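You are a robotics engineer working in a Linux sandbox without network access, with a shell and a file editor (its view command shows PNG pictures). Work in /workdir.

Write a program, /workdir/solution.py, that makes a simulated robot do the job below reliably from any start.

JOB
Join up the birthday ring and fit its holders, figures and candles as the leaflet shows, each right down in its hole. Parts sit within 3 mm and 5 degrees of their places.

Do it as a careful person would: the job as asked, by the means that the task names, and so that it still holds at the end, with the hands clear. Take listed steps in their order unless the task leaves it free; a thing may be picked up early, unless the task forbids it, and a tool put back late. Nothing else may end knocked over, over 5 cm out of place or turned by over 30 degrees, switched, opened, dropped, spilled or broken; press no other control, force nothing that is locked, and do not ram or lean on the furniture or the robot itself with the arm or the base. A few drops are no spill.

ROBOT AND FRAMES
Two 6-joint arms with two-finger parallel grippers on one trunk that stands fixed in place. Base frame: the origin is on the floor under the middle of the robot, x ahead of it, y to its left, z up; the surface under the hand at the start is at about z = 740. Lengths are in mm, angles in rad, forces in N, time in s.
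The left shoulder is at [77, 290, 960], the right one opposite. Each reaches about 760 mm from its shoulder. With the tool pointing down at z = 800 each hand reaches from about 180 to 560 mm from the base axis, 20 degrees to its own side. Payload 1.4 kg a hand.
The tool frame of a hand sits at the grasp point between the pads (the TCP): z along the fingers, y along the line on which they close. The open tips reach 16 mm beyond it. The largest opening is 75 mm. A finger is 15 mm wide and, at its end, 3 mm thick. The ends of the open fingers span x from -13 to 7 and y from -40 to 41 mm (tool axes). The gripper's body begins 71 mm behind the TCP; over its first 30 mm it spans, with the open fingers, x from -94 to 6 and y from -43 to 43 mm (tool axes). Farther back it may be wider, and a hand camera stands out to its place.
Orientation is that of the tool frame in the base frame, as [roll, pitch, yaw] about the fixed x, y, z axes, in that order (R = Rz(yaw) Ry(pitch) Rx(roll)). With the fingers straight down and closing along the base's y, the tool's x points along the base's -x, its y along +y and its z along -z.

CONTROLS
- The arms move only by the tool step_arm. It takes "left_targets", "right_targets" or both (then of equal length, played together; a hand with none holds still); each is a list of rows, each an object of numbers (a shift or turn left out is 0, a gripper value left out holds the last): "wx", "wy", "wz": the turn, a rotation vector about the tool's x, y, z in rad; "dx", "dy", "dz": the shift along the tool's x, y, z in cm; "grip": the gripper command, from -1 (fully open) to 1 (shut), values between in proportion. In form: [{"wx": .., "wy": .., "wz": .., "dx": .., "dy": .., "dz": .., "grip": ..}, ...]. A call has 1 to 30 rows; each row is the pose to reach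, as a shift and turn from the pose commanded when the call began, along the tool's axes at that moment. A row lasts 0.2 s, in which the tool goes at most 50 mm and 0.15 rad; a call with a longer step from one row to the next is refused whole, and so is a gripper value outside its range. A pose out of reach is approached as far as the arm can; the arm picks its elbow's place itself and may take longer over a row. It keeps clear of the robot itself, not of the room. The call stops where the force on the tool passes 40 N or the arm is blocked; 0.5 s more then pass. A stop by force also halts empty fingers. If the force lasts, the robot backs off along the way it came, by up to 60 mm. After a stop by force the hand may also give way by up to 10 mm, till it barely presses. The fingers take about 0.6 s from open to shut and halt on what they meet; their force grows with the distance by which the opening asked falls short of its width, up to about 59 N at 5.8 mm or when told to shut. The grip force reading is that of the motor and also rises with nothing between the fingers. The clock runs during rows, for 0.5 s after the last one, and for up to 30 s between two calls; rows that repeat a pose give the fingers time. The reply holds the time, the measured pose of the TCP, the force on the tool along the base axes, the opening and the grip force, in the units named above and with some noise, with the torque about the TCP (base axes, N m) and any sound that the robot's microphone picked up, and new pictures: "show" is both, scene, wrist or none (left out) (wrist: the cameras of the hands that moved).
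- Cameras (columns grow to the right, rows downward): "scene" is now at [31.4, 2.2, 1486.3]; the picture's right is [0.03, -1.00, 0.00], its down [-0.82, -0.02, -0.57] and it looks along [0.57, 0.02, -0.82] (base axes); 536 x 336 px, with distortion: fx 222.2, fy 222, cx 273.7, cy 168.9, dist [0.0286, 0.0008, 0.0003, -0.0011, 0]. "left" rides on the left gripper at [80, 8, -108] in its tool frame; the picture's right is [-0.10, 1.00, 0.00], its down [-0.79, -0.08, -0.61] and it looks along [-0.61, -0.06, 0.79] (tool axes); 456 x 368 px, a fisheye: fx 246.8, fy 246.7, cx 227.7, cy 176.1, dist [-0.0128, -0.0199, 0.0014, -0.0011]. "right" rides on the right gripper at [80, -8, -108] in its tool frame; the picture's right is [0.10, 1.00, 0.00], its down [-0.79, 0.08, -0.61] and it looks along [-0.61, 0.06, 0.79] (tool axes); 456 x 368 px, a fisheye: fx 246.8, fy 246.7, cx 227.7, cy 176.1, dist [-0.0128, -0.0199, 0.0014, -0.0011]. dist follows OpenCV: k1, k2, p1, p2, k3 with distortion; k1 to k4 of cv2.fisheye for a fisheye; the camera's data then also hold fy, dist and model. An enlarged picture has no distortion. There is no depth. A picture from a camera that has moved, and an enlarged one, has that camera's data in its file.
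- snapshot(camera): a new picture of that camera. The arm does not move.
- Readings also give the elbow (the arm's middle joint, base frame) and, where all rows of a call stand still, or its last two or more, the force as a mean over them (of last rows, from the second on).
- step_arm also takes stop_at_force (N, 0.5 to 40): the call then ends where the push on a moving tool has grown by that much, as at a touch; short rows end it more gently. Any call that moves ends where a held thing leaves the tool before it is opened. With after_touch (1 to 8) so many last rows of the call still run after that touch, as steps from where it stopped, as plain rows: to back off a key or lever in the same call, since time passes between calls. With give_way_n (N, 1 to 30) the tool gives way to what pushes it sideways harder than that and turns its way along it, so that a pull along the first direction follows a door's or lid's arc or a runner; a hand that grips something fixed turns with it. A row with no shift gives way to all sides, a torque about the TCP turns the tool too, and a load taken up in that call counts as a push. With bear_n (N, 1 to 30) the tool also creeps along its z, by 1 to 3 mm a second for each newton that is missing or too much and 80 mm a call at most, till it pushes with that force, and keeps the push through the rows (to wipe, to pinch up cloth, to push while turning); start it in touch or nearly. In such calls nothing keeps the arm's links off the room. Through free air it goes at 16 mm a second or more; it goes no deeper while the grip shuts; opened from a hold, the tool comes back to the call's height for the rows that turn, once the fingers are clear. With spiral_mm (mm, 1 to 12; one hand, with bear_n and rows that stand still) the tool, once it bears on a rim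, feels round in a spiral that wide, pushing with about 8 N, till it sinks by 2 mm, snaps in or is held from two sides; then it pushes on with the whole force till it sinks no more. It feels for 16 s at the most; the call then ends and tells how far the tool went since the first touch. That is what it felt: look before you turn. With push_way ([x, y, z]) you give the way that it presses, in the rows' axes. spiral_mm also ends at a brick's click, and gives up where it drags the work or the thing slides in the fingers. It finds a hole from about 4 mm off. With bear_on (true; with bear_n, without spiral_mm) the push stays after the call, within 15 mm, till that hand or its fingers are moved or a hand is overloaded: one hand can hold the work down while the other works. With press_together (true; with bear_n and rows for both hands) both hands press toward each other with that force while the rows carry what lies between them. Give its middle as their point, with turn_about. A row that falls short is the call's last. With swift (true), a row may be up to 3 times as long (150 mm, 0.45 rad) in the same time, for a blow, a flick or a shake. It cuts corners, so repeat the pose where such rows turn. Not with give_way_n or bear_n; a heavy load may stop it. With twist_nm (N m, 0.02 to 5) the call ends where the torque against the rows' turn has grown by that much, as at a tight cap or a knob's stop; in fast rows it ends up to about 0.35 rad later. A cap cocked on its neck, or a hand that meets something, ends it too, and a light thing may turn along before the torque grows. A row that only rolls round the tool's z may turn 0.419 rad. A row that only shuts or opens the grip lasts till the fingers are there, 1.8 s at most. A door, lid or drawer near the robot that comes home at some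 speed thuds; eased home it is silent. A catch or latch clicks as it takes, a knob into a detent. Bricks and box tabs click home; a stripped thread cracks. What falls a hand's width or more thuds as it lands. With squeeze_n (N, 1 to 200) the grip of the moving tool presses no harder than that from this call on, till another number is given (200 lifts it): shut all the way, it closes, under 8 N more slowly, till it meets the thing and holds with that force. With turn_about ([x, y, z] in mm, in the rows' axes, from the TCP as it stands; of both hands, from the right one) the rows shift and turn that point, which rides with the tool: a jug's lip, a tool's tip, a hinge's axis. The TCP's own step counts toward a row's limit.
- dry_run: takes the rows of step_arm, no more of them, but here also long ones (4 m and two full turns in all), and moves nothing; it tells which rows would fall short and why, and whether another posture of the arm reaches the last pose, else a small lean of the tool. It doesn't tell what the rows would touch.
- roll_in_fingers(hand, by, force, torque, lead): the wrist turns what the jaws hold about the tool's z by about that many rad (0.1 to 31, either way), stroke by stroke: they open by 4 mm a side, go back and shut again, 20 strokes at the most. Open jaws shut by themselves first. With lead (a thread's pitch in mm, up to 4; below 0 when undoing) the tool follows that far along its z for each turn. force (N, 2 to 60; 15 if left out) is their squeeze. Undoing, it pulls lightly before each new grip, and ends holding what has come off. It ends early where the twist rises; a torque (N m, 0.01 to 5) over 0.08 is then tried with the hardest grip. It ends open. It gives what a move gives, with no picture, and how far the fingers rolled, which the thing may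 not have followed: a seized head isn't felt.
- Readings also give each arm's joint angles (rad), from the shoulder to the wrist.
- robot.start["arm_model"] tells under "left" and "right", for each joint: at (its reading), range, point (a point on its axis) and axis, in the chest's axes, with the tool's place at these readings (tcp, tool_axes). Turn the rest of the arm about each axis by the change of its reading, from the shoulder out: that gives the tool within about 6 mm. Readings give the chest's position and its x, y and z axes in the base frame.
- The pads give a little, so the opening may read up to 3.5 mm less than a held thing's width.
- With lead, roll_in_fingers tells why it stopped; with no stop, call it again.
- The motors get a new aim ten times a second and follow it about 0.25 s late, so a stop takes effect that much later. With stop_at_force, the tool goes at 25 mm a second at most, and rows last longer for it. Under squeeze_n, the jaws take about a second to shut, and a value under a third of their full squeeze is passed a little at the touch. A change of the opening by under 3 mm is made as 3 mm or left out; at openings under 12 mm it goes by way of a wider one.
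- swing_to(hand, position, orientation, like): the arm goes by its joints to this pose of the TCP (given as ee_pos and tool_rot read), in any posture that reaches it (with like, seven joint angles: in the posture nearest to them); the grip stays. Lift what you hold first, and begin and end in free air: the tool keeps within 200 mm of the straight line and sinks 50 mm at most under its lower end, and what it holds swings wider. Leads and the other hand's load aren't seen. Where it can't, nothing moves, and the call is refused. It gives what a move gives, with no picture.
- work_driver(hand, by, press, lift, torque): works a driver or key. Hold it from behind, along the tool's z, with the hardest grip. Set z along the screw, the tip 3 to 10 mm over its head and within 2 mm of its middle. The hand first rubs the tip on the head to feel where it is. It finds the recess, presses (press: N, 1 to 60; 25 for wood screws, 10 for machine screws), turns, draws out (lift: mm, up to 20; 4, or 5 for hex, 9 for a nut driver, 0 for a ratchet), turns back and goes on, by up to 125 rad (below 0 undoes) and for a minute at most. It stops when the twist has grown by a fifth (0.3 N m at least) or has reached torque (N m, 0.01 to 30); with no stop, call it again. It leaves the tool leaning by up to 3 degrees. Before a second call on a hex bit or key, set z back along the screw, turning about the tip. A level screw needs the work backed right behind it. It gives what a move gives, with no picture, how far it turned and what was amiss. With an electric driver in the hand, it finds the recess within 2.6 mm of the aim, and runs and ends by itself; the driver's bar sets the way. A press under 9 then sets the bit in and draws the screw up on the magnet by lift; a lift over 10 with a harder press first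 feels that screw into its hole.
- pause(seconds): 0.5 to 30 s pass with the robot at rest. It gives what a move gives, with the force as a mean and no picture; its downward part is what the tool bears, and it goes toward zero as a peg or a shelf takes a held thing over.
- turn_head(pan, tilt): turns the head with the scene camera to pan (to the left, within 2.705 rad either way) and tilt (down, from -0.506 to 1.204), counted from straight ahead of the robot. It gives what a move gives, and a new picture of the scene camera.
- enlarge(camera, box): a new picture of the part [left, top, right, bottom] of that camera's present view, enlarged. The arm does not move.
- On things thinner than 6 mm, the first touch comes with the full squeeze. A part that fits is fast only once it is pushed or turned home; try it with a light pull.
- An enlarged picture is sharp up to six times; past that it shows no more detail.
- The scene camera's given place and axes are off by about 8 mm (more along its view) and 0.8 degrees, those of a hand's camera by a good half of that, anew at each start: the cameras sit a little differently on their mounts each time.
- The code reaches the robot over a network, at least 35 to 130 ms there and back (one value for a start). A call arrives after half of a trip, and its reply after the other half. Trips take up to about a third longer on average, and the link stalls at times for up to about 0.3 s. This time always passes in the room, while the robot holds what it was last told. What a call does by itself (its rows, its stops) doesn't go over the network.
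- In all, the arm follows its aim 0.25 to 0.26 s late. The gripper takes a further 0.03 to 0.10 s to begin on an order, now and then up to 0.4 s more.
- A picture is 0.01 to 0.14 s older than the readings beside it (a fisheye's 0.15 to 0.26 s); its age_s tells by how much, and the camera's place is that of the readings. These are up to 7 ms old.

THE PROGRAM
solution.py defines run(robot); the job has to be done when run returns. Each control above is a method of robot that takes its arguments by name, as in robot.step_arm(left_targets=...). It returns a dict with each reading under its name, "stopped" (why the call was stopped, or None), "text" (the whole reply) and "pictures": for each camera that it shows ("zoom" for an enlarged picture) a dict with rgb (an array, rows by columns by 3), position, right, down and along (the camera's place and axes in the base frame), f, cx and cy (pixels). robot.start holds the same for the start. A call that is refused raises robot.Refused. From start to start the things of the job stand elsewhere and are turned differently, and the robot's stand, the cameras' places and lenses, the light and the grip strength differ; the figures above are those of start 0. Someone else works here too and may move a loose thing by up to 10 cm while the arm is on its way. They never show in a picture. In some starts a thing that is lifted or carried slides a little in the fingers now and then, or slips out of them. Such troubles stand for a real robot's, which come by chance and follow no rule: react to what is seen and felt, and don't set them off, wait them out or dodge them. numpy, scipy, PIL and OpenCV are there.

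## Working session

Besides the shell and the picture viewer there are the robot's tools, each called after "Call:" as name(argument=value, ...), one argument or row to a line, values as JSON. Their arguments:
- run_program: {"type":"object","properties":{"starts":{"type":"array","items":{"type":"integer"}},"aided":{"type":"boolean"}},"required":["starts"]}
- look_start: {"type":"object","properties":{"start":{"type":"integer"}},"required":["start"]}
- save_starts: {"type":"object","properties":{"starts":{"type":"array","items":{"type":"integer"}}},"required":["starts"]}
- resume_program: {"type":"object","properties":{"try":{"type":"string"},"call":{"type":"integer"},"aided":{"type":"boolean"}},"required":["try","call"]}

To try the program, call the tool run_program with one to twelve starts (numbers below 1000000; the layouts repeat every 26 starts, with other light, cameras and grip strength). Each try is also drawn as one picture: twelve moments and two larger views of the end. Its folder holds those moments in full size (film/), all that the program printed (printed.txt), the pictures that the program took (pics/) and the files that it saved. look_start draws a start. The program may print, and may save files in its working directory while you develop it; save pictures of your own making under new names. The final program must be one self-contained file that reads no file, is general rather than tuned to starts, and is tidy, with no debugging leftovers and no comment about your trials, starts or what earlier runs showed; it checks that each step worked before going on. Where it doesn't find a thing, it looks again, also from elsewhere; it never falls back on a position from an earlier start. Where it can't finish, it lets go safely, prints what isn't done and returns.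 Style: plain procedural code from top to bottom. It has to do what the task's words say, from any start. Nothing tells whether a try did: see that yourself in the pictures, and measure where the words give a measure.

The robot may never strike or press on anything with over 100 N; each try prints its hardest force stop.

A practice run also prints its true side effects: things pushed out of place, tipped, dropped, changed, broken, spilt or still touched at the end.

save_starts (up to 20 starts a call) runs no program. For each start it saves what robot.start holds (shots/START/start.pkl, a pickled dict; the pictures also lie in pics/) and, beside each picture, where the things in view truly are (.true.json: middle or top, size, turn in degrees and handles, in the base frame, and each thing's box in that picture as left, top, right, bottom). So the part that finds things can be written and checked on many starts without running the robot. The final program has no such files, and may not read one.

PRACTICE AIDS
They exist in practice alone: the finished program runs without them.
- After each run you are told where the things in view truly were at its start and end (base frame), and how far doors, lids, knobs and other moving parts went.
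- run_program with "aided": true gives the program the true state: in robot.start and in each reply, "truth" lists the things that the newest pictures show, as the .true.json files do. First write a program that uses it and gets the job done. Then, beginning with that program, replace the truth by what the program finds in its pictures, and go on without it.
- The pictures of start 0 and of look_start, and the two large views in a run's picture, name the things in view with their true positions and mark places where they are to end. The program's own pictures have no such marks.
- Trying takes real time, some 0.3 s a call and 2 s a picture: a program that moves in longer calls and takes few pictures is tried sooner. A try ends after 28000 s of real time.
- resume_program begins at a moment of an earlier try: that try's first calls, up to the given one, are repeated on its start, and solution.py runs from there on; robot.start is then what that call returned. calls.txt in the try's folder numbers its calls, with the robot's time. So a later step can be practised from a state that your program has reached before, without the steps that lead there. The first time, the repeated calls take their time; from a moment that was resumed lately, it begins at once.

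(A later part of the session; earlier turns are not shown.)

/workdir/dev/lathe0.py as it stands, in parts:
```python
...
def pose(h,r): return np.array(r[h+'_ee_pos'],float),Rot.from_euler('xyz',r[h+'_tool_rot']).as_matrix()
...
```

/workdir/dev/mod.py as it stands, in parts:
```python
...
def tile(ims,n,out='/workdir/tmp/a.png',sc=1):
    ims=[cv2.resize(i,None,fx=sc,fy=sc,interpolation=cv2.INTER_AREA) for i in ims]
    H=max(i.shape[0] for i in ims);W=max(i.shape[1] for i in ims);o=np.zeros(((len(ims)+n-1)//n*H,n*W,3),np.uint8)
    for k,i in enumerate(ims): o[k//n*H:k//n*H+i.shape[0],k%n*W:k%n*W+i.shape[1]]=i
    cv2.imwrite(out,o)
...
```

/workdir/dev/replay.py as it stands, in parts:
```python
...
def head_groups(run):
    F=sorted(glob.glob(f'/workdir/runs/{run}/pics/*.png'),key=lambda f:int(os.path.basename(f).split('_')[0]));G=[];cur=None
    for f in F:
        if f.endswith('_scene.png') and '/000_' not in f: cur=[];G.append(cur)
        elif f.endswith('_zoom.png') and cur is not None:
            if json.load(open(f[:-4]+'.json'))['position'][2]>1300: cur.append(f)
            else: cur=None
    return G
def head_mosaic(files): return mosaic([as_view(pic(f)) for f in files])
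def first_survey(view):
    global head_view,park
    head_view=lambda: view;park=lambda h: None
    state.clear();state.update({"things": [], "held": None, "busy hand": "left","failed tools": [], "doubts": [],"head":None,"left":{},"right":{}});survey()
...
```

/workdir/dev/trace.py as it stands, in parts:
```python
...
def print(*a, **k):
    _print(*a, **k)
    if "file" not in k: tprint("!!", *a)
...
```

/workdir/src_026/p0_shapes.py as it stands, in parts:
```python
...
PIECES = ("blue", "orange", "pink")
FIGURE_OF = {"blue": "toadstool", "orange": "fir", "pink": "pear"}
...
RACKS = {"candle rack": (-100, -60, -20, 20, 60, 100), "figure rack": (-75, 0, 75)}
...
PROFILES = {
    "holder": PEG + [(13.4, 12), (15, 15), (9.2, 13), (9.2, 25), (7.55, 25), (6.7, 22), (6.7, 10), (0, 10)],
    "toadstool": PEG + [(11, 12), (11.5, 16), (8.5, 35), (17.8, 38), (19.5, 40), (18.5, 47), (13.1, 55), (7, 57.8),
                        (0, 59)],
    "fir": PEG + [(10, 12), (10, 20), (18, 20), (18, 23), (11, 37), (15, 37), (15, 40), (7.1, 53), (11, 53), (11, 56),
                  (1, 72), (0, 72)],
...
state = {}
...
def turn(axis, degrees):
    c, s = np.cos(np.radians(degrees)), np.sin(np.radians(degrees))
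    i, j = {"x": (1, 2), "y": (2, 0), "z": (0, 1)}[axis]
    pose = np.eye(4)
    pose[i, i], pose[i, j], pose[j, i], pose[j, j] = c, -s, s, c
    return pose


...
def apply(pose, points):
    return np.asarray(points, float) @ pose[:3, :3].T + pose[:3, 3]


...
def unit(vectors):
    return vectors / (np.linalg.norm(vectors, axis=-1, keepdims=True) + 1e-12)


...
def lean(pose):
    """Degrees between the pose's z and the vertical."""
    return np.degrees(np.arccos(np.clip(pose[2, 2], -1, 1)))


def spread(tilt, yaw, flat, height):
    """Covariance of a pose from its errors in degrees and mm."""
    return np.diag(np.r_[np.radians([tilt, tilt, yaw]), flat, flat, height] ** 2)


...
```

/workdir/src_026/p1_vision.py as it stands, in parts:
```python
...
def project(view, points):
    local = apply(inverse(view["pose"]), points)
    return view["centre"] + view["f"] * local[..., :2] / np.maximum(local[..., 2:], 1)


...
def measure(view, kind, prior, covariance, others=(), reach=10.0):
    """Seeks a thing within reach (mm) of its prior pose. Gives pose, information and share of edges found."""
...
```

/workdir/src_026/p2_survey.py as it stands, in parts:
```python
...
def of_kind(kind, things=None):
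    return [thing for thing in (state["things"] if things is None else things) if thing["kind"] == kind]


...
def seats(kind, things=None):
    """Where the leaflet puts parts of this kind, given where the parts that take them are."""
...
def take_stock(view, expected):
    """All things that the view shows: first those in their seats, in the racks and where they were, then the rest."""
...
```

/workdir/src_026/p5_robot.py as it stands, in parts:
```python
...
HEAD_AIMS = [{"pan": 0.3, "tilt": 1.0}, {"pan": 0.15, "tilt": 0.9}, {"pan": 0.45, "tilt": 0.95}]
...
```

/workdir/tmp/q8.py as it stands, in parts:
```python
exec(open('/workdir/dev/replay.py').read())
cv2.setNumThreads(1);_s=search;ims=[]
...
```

```bash
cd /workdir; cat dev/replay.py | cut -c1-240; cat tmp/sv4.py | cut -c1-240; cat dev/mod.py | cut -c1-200
```

```text
# helpers to rebuild head views from a run's pics
exec(open('/workdir/dev/mod.py').read())
import json,os
def pic(f):
    j=json.load(open(f[:-4]+'.json'));j=j.get('camera',j) if isinstance(j.get('camera'),dict) else j
    return dict(j,rgb=cv2.imread(f)[...,::-1])
def head_groups(run):
    F=sorted(glob.glob(f'/workdir/runs/{run}/pics/*.png'),key=lambda f:int(os.path.basename(f).split('_')[0]));G=[];cur=None
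    for f in F:
        if f.endswith('_scene.png') and '/000_' not in f: cur=[];G.append(cur)
        elif f.endswith('_zoom.png') and cur is not None:
            if json.load(open(f[:-4]+'.json'))['position'][2]>1300: cur.append(f)
            else: cur=None
    return G
def head_mosaic(files): return mosaic([as_view(pic(f)) for f in files])
def first_survey(view):
    global head_view,park
    head_view=lambda: view;park=lambda h: None
    state.clear();state.update({"things": [], "held": None, "busy hand": "left","failed tools": [], "doubts": [],"head":None,"left":{},"right":{}});survey()
short=lambda t:'%s(%d,%d,%d/%d)'%(t['kind'][:3],*middle(t['kind'],t['pose']),lean(t['pose']))
def heads(sel=None):
    for st in sorted(int(os.path.basename(f)[:-4]) for f in glob.glob('/workdir/tmp/heads/*.pkl')):
        if sel is None or st in sel:
            v=pickle.load(open(f'/workdir/tmp/heads/{st}.pkl','rb'));v['image']=v['image'].astype(np.float32);yield st,v
def layout(st): return pickle.load(open(f'/workdir/tmp/mos/{st%26}.world','rb'))
# sv4.py RUN..: redo later surveys; print what the searches yield and the loose parts
exec(open('/workdir/tmp/pl3.py').read().split("if __name__")[0])
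cv2.setNumThreads(1);_s=search
def search(view,kind,tilts,known):
    r=_s(view,kind,tilts,known);sel=list(known);o=[]
    for q,p in r:
        if is_new(view,kind,p,sel): o.append('%d@%d'%(100*q,lean(p)));sel.append(dict(kind=kind,pose=p))
    if R1: Q.append(kind[:3]+('S' if not tilts[0] else 'N' if tilts[0]==22 else 'L')+':'+'/'.join(o[:2]))
    return r
for run in sys.argv[1:]:
    V=pickle.load(open(f'/workdir/runs/{run}/trace.pkl','rb'))[1];n=sum(v['tag']=='head' for v in V)
    for i in range(1,min(n,7)):
        H=world(run,i);j=[k for k,v in enumerate(V) if v['tag']=='head'][i];exp=[dict(t) for t in V[j-1]['things']];Q=[];old=state['things'];t0=time.time()
        state['things']=exp;R1=True;T=take_stock(H,exp);R1=False;state['things']=T=take_stock(H,T)
        d=lambda t:'%s(%d,%d,%d/%d)'%(t['kind'][:3],*middle(t['kind'],t['pose']),lean(t['pose']))
        same=lambda t,o:t['kind']==o['kind'] and np.linalg.norm(t['pose'][:3,3]-o['pose'][:3,3])<6
        if Q or len(T)!=20: print(run[9:],i,len(T),' '.join(Q),'| new',*[d(t) for t in T if not any(same(t,o) for o in old)],'| old',*[d(t) for t in old if not any(same(t,o) for o in T)],'%.0fs'%(time.time()-t0),flush=True)
import glob,pickle,time,sys
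exec(''.join(open(f).read() for f in sorted(glob.glob('/workdir/src/p*.py'))))
state.update({"failed tools":[],"held":None,"doubts":[]})
np.set_printoptions(precision=2,suppress=True,linewidth=170)
def load(d): return pickle.load(open(f'/workdir/runs/{d}/log.pkl','rb'))
def asview(p):
    R=np.array([p['right'],p['down'],p['along']]).T
    return dict(image=cv2.GaussianBlur(p['rgb'].astype(np.float32),(0,0),0.7),f=p['f'],centre=np.array([p['cx'],p['cy']]),pose=frame(Rotation.from_matrix(R).as_matrix(),p['position']))
def drawv(view,things,sc=1,others=None,col=(0,255,255)):
    im=cv2.resize(np.clip(view['image'],0,255).astype(np.uint8)[...,::-1],None,fx=sc,fy=sc,interpolation=cv2.INTER_CUBIC)
    for t in things:
        P=outline(view,t['kind'],t['pose'],[o for o in (others if others is not None else things) if o is not t],4/sc)[0]
        for u in project(view,apply(t['pose'],P)): cv2.circle(im,tuple(((u+.5)*sc*16-8).astype(int)),10,col,-1,cv2.LINE_AA,4)
    return im
def tile(ims,n,out='/workdir/tmp/a.png',sc=1):
    ims=[cv2.resize(i,None,fx=sc,fy=sc,interpolation=cv2.INTER_AREA) for i in ims]
    H=max(i.shape[0] for i in ims);W=max(i.shape[1] for i in ims);o=np.zeros(((len(ims)+n-1)//n*H,n*W,3),np.uint8)
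    for k,i in enumerate(ims): o[k//n*H:k//n*H+i.shape[0],k%n*W:k%n*W+i.shape[1]]=i
    cv2.imwrite(out,o)
def survey_log(st):
    return load([d for d in sorted(glob.glob(f'/workdir/runs/00[567]_start{st}'))][-1].split('/')[-1])
def truth_things(L):
    T=[r['truth'] for t,r in L if r.get('truth')]
    T=T[0] if isinstance(T[0],list) else T[0]['things'];o=[]
    for t in T:
        k=t['name'].split();k=k[0] if k[0] not in('candle','birthday') else 'holder' if k[0]=='candle' else 'candle'
        if k in PIECES:
            P=turn('z',t['yaw']+90);P=shift(*(np.array(t['centre'])-apply(P,(70.7,0,10))))@P
        else: P=shift(*t['centre'][:2],t['foot_top_z'][0])
        o.append(dict(kind=k,pose=P,tilt=t['tilt'],centre=np.array(t['centre'])))
    return o
def mos(st):
    m,T=pickle.load(open(f'/workdir/tmp/mos/{st}.pkl','rb'));m['image']=m['image'].astype(np.float32);return m,T
```

```bash
cd /workdir && cat > tmp/endv.py <<'EOF'
# endv.py RUNPREFIX starts.. : ring at the end, from the program's last head pictures; figures measured against their seats
exec(open('/workdir/dev/replay.py').read())
ims=[]
for st in sys.argv[2:]:
    G=head_groups(f'{sys.argv[1]}_start{st}');first=head_mosaic(G[0]);last=head_mosaic(G[-1])
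    state['aims']=HEAD_AIMS
    hv=head_view;first_survey(first)
    last['pose']=state['head']@last['pose']
    T=take_stock(last,take_stock(last,[t for t in state['things'] if t['kind'] in RACKS]));state['things']=T
    o=''
    for k in FIGURE_OF.values():
        S=seats(k)[0];pose,_,found=measure(last,k,S,spread(6,6,4,4),[t for t in T if t['kind']!=k],8)
        d=pose[:3,3]-S[:3,3];ray=unit(S[:3,3]-last['pose'][:3,3]);up=(d-ray*(d[:2]@ray[:2])/(ray[:2]@ray[:2]))[2]
        o+=' %s: match %.2f, %.1f mm across view, lean %.1f;'%(k,found,np.linalg.norm(np.cross(d,ray)),lean(pose))
    print(st,len(G),'surveys;',o,flush=True)
    c=project(last,apply(of_kind('blue')[0]['pose'],(0,0,30))).astype(int)
    im=np.clip(last['image'],0,255).astype(np.uint8)[max(c[1]-170,0):c[1]+160,c[0]-175:c[0]+175,::-1].copy()
    cv2.putText(im,st,(4,18),0,.6,(255,255,255),2);ims.append(im)
tile(ims,4)
EOF
OMP_NUM_THREADS=1 python3 tmp/endv.py 026 52 67 84 102 72 75 70 36
```

```text
52 2 surveys;  toadstool: match 0.91, 0.9 mm across view, lean 0.4; fir: match 0.73, 0.7 mm across view, lean 0.4; pear: match 0.91, 0.6 mm across view, lean 1.2;Traceback (most recent call last):
  File "/workdir/tmp/endv.py", line 12, in <module>
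    S=seats(k)[0];pose,_,found=measure(last,k,S,spread(6,6,4,4),[t for t in T if t['kind']!=k],8)
      ~~~~~~~~^^^
IndexError: list index out of range
```

```bash
cd /workdir && python3 - <<'EOF'
s=open('tmp/endv.py').read()
s=s.replace("    T=take_stock(last,take_stock(last,[t for t in state['things'] if t['kind'] in RACKS]));state['things']=T\n",
"""    R=[t for t in state['things'] if t['kind'] in RACKS];T=take_stock(last,R);p=[t for t in T if t['kind'] in PIECES][0]
    B=p['pose']@turn('z',-120*PIECES.index(p['kind']))
    T=R+[dict(p,kind=k,pose=B@turn('z',120*i)) for i,k in enumerate(PIECES)]+[t for t in T if t['kind'] in PROFILES]
    state['things']=T;T=take_stock(last,take_stock(last,T));state['things']=T
""")
open('tmp/endv.py','w').write(s)
EOF
OMP_NUM_THREADS=1 python3 tmp/endv.py 026 52 67 84 102 72 75 70 36
```

```text
52 2 surveys;  toadstool: match 0.93, 0.9 mm across view, lean 0.6; fir: match 0.73, 0.7 mm across view, lean 0.4; pear: match 0.91, 0.6 mm across view, lean 1.2;
67 3 surveys;  toadstool: match 0.99, 0.5 mm across view, lean 0.2; fir: match 0.84, 0.5 mm across view, lean 0.3; pear: match 0.87, 0.2 mm across view, lean 0.6;
84 2 surveys;  toadstool: match 0.98, 0.6 mm across view, lean 0.3; fir: match 0.80, 0.6 mm across view, lean 0.2; pear: match 0.86, 0.4 mm across view, lean 1.6;
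102 2 surveys;  toadstool: match 0.99, 0.7 mm across view, lean 0.3; fir: match 0.84, 0.5 mm across view, lean 0.7; pear: match 0.88, 0.4 mm across view, lean 0.9;
72 2 surveys;  toadstool: match 0.95, 0.8 mm across view, lean 0.3; fir: match 0.74, 0.2 mm across view, lean 0.3; pear: match 0.79, 0.5 mm across view, lean 1.9;
75 2 surveys;  toadstool: match 0.94, 0.9 mm across view, lean 0.3; fir: match 0.85, 0.3 mm across view, lean 0.4; pear: match 0.90, 0.3 mm across view, lean 0.5;
70 2 surveys;  toadstool: match 0.99, 0.5 mm across view, lean 0.2; fir: match 0.83, 1.2 mm across view, lean 0.2; pear: match 0.86, 0.1 mm across view, lean 1.4;
36 2 surveys;  toadstool: match 0.95, 1.2 mm across view, lean 0.2; fir: match 0.86, 0.4 mm across view, lean 1.0; pear: match 0.86, 0.3 mm across view, lean 1.2;
```

View /workdir/tmp/a.png

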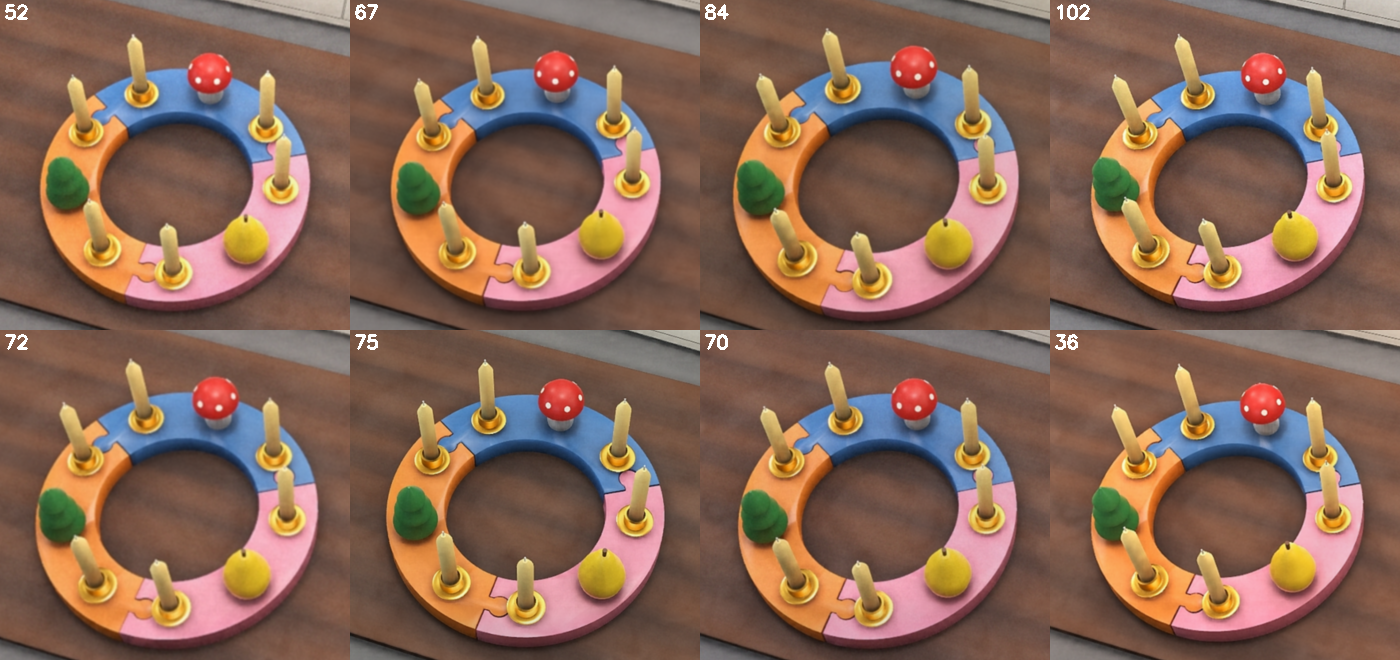

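```bash
cd /workdir && cat src/p0*.py src/p3*.py
```

```text
"""Joins the birthday ring and fits its holders, figures and candles.

The head camera maps the table. Each part is then measured with the hand's camera, picked up,
measured again in the fingers, steered over its hole, lowered, and checked.
Poses are 4 x 4 matrices in the base frame; lengths are in mm.
"""
from itertools import chain, islice

import cv2
import numpy as np
from scipy.optimize import least_squares
from scipy.spatial import ConvexHull
from scipy.spatial.transform import Rotation

# ---------------------------------------------------------------- the kit

TABLE_Z = 740.0
BOARD_Z = 748.0
PIECES = ("blue", "orange", "pink")
FIGURE_OF = {"blue": "toadstool", "orange": "fir", "pink": "pear"}
COUNTS = {"blue": 1, "orange": 1, "pink": 1, "toadstool": 1, "fir": 1, "pear": 1, "candle": 6, "holder": 6}
RACKS = {"candle rack": (-100, -60, -20, 20, 60, 100), "figure rack": (-75, 0, 75)}
RACK_OF = {"candle": "candle rack", **dict.fromkeys(FIGURE_OF.values(), "figure rack")}
RING_RADIUS = 90.0
RING_HEIGHT = 20.0
# How deep each part goes into the one that takes it.
DEPTHS = {**dict.fromkeys(PIECES, RING_HEIGHT), "holder": 12.0, "toadstool": 12.0, "fir": 12.0, "pear": 12.0,
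          "candle": 15.0}

# Turned parts: (radius, height) from the foot upwards.
PEG = [(0, 0), (6.4, 0), (7.6, 1.2), (7.6, 12)]
PROFILES = {
    "holder": PEG + [(13.4, 12), (15, 15), (9.2, 13), (9.2, 25), (7.55, 25), (6.7, 22), (6.7, 10), (0, 10)],
    "toadstool": PEG + [(11, 12), (11.5, 16), (8.5, 35), (17.8, 38), (19.5, 40), (18.5, 47), (13.1, 55), (7, 57.8),
                        (0, 59)],
    "fir": PEG + [(10, 12), (10, 20), (18, 20), (18, 23), (11, 37), (15, 37), (15, 40), (7.1, 53), (11, 53), (11, 56),
                  (1, 72), (0, 72)],
    "pear": PEG + [(10, 12), (16.5, 18), (18.5, 27), (16, 37), (10, 47), (8, 55), (4, 60), (1.6, 60), (1.6, 68),
                   (0, 68)],
    "candle": [(0, 0), (5.1, 0), (6.05, 1), (6.05, 73.8), (2.05, 82.9), (0.6, 82.9), (0.6, 88), (0, 88)],
}
CREASES = {"holder": (4, 5, 7, 8)}

# All that is known in a run: the robot, its last reply, the arms, the board and the things.
state = {}


# ---------------------------------------------------------------- poses

def frame(rotation, position):
    pose = np.eye(4)
    pose[:3, :3], pose[:3, 3] = rotation, position
    return pose


def shift(x, y, z):
    return frame(np.eye(3), (x, y, z))


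def turn(axis, degrees):
    c, s = np.cos(np.radians(degrees)), np.sin(np.radians(degrees))
    i, j = {"x": (1, 2), "y": (2, 0), "z": (0, 1)}[axis]
    pose = np.eye(4)
    pose[i, i], pose[i, j], pose[j, i], pose[j, j] = c, -s, s, c
    return pose


def inverse(pose):
    return np.linalg.inv(pose)


def apply(pose, points):
    return np.asarray(points, float) @ pose[:3, :3].T + pose[:3, 3]


def nudge(pose, step):
    """The pose turned about its own origin by step[:3] and shifted by step[3:]."""
    return frame(Rotation.from_rotvec(step[:3]).as_matrix() @ pose[:3, :3], pose[:3, 3] + step[3:])


def between(a, b):
    """The step that nudges a into b."""
    return np.r_[Rotation.from_matrix(b[:3, :3] @ a[:3, :3].T).as_rotvec(), b[:3, 3] - a[:3, 3]]


def unit(vectors):
    return vectors / (np.linalg.norm(vectors, axis=-1, keepdims=True) + 1e-12)


def bearing(vector):
    return np.degrees(np.arctan2(vector[1], vector[0]))


def lean(pose):
    """Degrees between the pose's z and the vertical."""
    return np.degrees(np.arccos(np.clip(pose[2, 2], -1, 1)))


def spread(tilt, yaw, flat, height):
    """Covariance of a pose from its errors in degrees and mm."""
    return np.diag(np.r_[np.radians([tilt, tilt, yaw]), flat, flat, height] ** 2)


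# ---------------------------------------------------------------- shapes

def arc(centre, radius, start, end, count=40):
    angles = np.radians(np.linspace(start, end, count))
    return np.add(centre, radius * np.c_[np.cos(angles), np.sin(angles)])


def piece_loops():
    """A ring piece about the ring's centre: its socket lies at -60 degrees, its knob at +60."""
    knob = np.vstack([[(113.37, -0.22), (95.26, -0.22)], arc((90, 10.48), 8.0, -48.9, 228.9),
                      [(84.74, -0.22), (66.33, -0.22)]]) @ turn("z", 60)[:2, :2].T
    socket = np.vstack([[(66.33, 0.22), (84.02, 0.22)], arc((90, 10.43), 8.79, 227.1, -47.1),
                        [(95.98, 0.22), (113.37, 0.22)]]) @ turn("z", -60)[:2, :2].T
    rim = np.vstack([arc((0, 0), 113.37, -59, 59, 90), knob, arc((0, 0), 66.33, 59, -59, 60), socket])
    return [rim] + [arc(RING_RADIUS * turn("z", angle)[:2, 0], 8.62, 360, 0) for angle in (-40, 0, 40)]


def plank_loops(depth, length, holes=(), radius=0.0):
    rim = np.array([(1, -1), (1, 1), (-1, 1), (-1, -1)]) * (depth / 2, length / 2)
    return [rim] + [arc((0, y), radius, 360, 0) for y in holes]


def distance_field(loops, cell):
    """Signed distance to a figure given by its rim and its holes, on a grid."""
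    corner = loops[0].min(0) - 30
    solid = np.zeros(((loops[0].max(0) + 30 - corner) / cell).astype(int)[::-1], np.uint8)
    cv2.fillPoly(solid, [np.round((loop - corner) / cell * 16).astype(np.int32) for loop in loops], 1, shift=4)
    field = cv2.distanceTransform(1 - solid, cv2.DIST_L2, 5) - cv2.distanceTransform(solid, cv2.DIST_L2, 5) + solid
    return {"field": field * cell, "corner": corner, "cell": cell}


def along_loop(loop, step):
    """Evenly spaced points on a closed line, with its direction at each."""
    sides = np.roll(loop, -1, 0) - loop
    lengths = np.linalg.norm(sides, axis=1)
    ends = np.cumsum(lengths)
    at = np.arange(step / 2, ends[-1], step)
    index = np.searchsorted(ends, at)
    return loop[index] + unit(sides[index]) * (at - ends[index] + lengths[index])[:, None], unit(sides[index])


def flat_shape(loops, height, cell=0.5):
    low, high = loops[0].min(0), loops[0].max(0)
    rim = along_loop(loops[0], 8)[0]
    return {"loops": loops, "height": height, "centre": np.r_[(low + high) / 2, height / 2],
            "reach": np.linalg.norm(np.r_[high - low, height]) / 2,
            "skin": np.vstack([np.c_[rim, np.full(len(rim), z)] for z in (0, height)]),
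            **distance_field(loops, cell)}


def turned_shape(profile):
    profile = np.array(profile, float)
    height = profile[:, 1].max()
    section = np.vstack([profile, profile[::-1] * (-1, 1)])
    line = np.vstack([profile, along_loop(profile, 8)[0]])
    return {"profile": profile, "section": section, "height": height, "centre": np.array([0, 0, height / 2]),
            "reach": np.hypot(profile[:, 0], profile[:, 1] - height / 2).max(),
            "skin": np.vstack([np.c_[arc((0, 0), r, 0, 330, 12), np.full(12, z)] for r, z in line if r > 1]),
            **distance_field([section], 0.2)}


SHAPES = {kind: turned_shape(profile) for kind, profile in PROFILES.items()}
SHAPES.update(dict.fromkeys(PIECES, flat_shape(piece_loops(), RING_HEIGHT, 0.25)))
SHAPES["candle rack"] = flat_shape(plank_loops(36.2, 240, RACKS["candle rack"], 7.35), 15.6)
SHAPES["figure rack"] = flat_shape(plank_loops(35.8, 200, RACKS["figure rack"], 8.5), 11.7)


def distance(kind, pose, points):
    """Signed distance of points from a thing's surface."""
    shape = SHAPES[kind]
    local = apply(inverse(pose), points)
    if "profile" in shape:
        plane = np.stack([np.hypot(local[..., 0], local[..., 1]), local[..., 2]], -1)
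    else:
        plane = local[..., :2]
    cells = (plane - shape["corner"]) / shape["cell"]
    inside = np.clip(cells, 0, np.array(shape["field"].shape[::-1]) - 1)
    index = np.rint(inside).astype(int)
    gap = shape["field"][index[..., 1], index[..., 0]] + np.abs(cells - inside).max(-1) * shape["cell"]
    if "profile" in shape:
        return gap
    rise = np.abs(local[..., 2] - shape["height"] / 2) - shape["height"] / 2
    return np.hypot(np.maximum(gap, 0), np.maximum(rise, 0)) + np.minimum(np.maximum(gap, rise), 0)


def middle(kind, pose):
    return apply(pose, SHAPES[kind]["centre"])


def lowest(kind, pose):
    return apply(pose, SHAPES[kind]["skin"])[:, 2].min()


def resting_tilts(kind):
    """The tilts at which a turned part lies still on level ground."""
    shape = SHAPES[kind]
    heights = np.arange(0.25, shape["height"], 0.5)
    radii = np.arange(0.25, 20, 0.5)
    grid = np.stack(np.meshgrid(radii, [0], heights, indexing="ij"), -1).reshape(-1, 3)
    weight = (distance(kind, np.eye(4), grid) < 0) * grid[:, 0]
    balance = np.array([0, weight @ grid[:, 2] / weight.sum()])
    hull = shape["section"][ConvexHull(shape["section"]).vertices]
    tilts = []
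    for a, b in zip(hull, np.roll(hull, -1, 0)):
        side = b - a
        if a[0] + b[0] > -1e-6 and 1 < (balance - a) @ unit(side) < np.linalg.norm(side) - 1:
            tilts.append(abs(bearing(side)))
    return sorted(tilts)


RESTING_TILTS = {kind: resting_tilts(kind) for kind in PROFILES}


def resting_pose(kind, place, tilt, yaw):
    """A thing with its middle over place[:2] and its lowest point at the height place[2]."""
    pose = turn("z", yaw) @ turn("y", tilt)
    centre = middle(kind, pose)
    return shift(place[0] - centre[0], place[1] - centre[1], place[2] - lowest(kind, pose)) @ pose


# The gripper in the tool frame, as convex blocks. A finger's y counts from its pad outwards.
FINGER_BLOCKS = [
    [(6.5, 0, 15.7), (6.5, 3, 15.7), (-6, 0, 15.7), (-6, 3, 15.7),
     (6.5, 1, -11), (6.5, 7.6, -11), (-30, 1, -11), (-30, 7, -11)],
    [(6.5, 1, -11), (6.5, 7.6, -11), (-30, 1, -11), (-30, 7, -11),
     (6.5, 3, -55), (6.5, 25, -55), (-70, 3, -55), (-70, 25, -55)],
    [(x, y, z) for x, z in ((6.5, -55), (-70, -50), (-94, -58), (-94, -71), (6.5, -71)) for y in (3, 25)],
]
BODY_BLOCKS = [
    [(x, y, z) for x in (-94, 6.5) for y in (-43, 43) for z in (-71, -101)],
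    [(x, y, z) for x in (-76, -12) for y in (-32, 32) for z in (-101, -200)],
    [(x, y, z) for x in (-12, 80) for y in (-12, 12) for z in (-117, -127)],
    [(x, y, z) for x, z in ((89, -101), (71, -115), (85, -133), (103, -119)) for y in (-19, 19)],
]


def convex_block(corners, step):
    """The bounding planes of a convex block, and points on its faces."""
    corners = np.array(corners, float)
    hull = ConvexHull(corners)
    points = []
    for a, b, c in corners[hull.simplices]:
        count = int(max(np.linalg.norm(a - b), np.linalg.norm(b - c), np.linalg.norm(a - c)) / step) + 1
        points += [a + (b - a) * i / count + (c - a) * j / count
                   for i in range(count + 1) for j in range(count + 1 - i)]
    points = np.vstack([corners, points])
    kept = np.unique(np.floor(points / step), axis=0, return_index=True)[1]
    return hull.equations, np.vstack([corners, points[kept]])


FINGER = [convex_block(block, step) for block, step in zip(FINGER_BLOCKS, (5, 9, 14))]
BODY = [convex_block(block, step) for block, step in zip(BODY_BLOCKS, (16, 30, 12, 12))]
FINGER_SKIN = np.vstack([points for _, points in FINGER])
BODY_SKIN = np.vstack([points for _, points in BODY])


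def finger_skin(opening):
    finger = FINGER_SKIN + (0, opening / 2, 0)
    return np.vstack([finger, finger * (1, -1, 1)])


def gripper_distance(tool, opening, points):
    """Signed distance of points from the fingers and the body behind them."""
    local = apply(inverse(tool), points)
    gap = (local @ BODY[0][0][:, :3].T + BODY[0][0][:, 3]).max(-1)
    local[..., 1] = np.abs(local[..., 1]) - opening / 2
    for planes, _ in FINGER:
        gap = np.minimum(gap, (local @ planes[:, :3].T + planes[:, 3]).max(-1))
    return gap


# ---------------------------------------------------------------- the arms
# Joint angles are in degrees. An arm's "fit" holds what its readings leave out: six joint offsets,
# the sag of four joints for each N m, and the shift of the shoulder. Its "drift" is the rest of the
# error near the place where its camera last looked.

SIDES = {"left": 1, "right": -1}
JOINT_AXES = "zyyyxz"
LINKS = np.array([(20, 0, 0), (0, 0, 264), (-60, 0, 245), (0, 0, 74), (0, 0, 0), (44, 0, 166.25)])
JOINT_LIMITS = np.array([(-140, -88, 22, -87.5, -87.5, -117.5), (140, 118, 174.5, 87.5, 87.5, 117.5)])
USUAL_FIT = np.array([0, -0.8, 0, 0, 0, 0, 0.1, 0.2, 0.4, 0.6, 0, 0, 0])
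FIT_SPREAD = np.array([1.5, 2.5, 2.5, 2.5, 2, 2, 0.15, 0.2, 0.7, 1.0, 10, 10, 4])
JOINT_PLAY = spread(0.3, 0.3, 1.5, 1.0)


def shoulder(hand):
    return np.array([60.0, 300.0 * SIDES[hand], 960.0])


def joint_frames(hand, angles):
    """A frame at each joint, and last the tool's."""
    poses = [shift(*shoulder(hand))]
    for axis, angle, link in zip(JOINT_AXES, angles, LINKS):
        poses.append(poses[-1] @ turn(axis, angle) @ shift(*link))
    return poses


def joint_angles(hand, tools):
    """The angles that reach one or many tool poses; out of reach, the elbow is straight."""
    rotation = tools[..., :3, :3]
    wrist = tools[..., :3, 3] - rotation @ LINKS[5] - shoulder(hand)
    swing = np.arctan2(wrist[..., 1], wrist[..., 0])
    c, s = np.cos(swing)[..., None], np.sin(swing)[..., None]
    ahead, aside = c * rotation[..., 0, :] + s * rotation[..., 1, :], c * rotation[..., 1, :] - s * rotation[..., 0, :]
    pitch = np.arctan2(ahead[..., 2], rotation[..., 2, 2]) % (2 * np.pi)
    out = np.hypot(wrist[..., 0], wrist[..., 1]) - LINKS[0, 0] - LINKS[3, 2] * np.sin(pitch)
    up = wrist[..., 2] - LINKS[3, 2] * np.cos(pitch)
    upper, lower = LINKS[1, 2], np.linalg.norm(LINKS[2])
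    cosine = np.clip((out ** 2 + up ** 2 - upper ** 2 - lower ** 2) / (2 * upper * lower), -1, 1)
    lift = np.arctan2(out, up) - np.arctan2(lower * np.sqrt(1 - cosine ** 2), upper + lower * cosine)
    elbow = np.arccos(cosine) - np.arctan2(LINKS[2, 0], LINKS[2, 2])
    return np.degrees(np.stack([swing, lift, elbow, pitch - lift - elbow, -np.arcsin(np.clip(aside[..., 2], -1, 1)),
                                np.arctan2(aside[..., 0], aside[..., 1])], -1))


def bending(hand, angles, fit):
    """How far the joints truly stand from their readings."""
    poses = joint_frames(hand, angles)
    at = [pose[:3, 3] for pose in poses]
    masses = np.array([1.3, 1.0, 0.45, 1.0])
    centres = np.array([(at[1] + at[2]) / 2, (at[2] + at[3]) / 2, at[4], apply(poses[6], (-44, 0, -100))])
    torques = []
    for joint in range(1, 5):
        lever = masses[joint - 1:] @ (centres[joint - 1:] - at[joint]) * 9.81e-3
        axis = poses[joint][:3, "xyz".index(JOINT_AXES[joint])]
        torques.append(lever[0] * axis[1] - lever[1] * axis[0])
    return fit[:6] + np.r_[0, fit[6:10] * torques, 0]


def fitted_tool(hand, angles, fit):
    return shift(*fit[10:]) @ joint_frames(hand, angles + bending(hand, angles, fit))[-1]


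def tool_at(hand, angles):
    """Where the tool truly is at these readings."""
    return state[hand]["drift"] @ fitted_tool(hand, angles, state[hand]["fit"])


def angles_for(hand, tool):
    """The readings at which the tool truly is at that pose, or as near as the joints allow."""
    fit = state[hand]["fit"]
    angles = true = joint_angles(hand, shift(*-fit[10:]) @ inverse(state[hand]["drift"]) @ tool)
    for _ in range(3):
        angles = true - bending(hand, angles, fit)
    overstretch = max(JOINT_LIMITS[0, 2] - angles[2], 0)
    return np.clip(angles + overstretch * np.array([0, -0.5, 1, -0.5, 0, 0]), *JOINT_LIMITS)


def read_tool(hand):
    reply = state["reply"]
    return frame(Rotation.from_euler("xyz", reply[hand + "_tool_rot"]).as_matrix(), reply[hand + "_ee_pos"])


def true_tool(hand):
    return tool_at(hand, joint_angles(hand, read_tool(hand)))


def opening_of(hand):
    return state["reply"][hand + "_width"]


def pointing(heading, tilt):
    """The tool pointing down, tipped by tilt towards heading, its camera behind."""
    return turn("z", heading) @ turn("y", 180 - tilt)


def raised(pose, height):
    return shift(0, 0, height) @ pose
```

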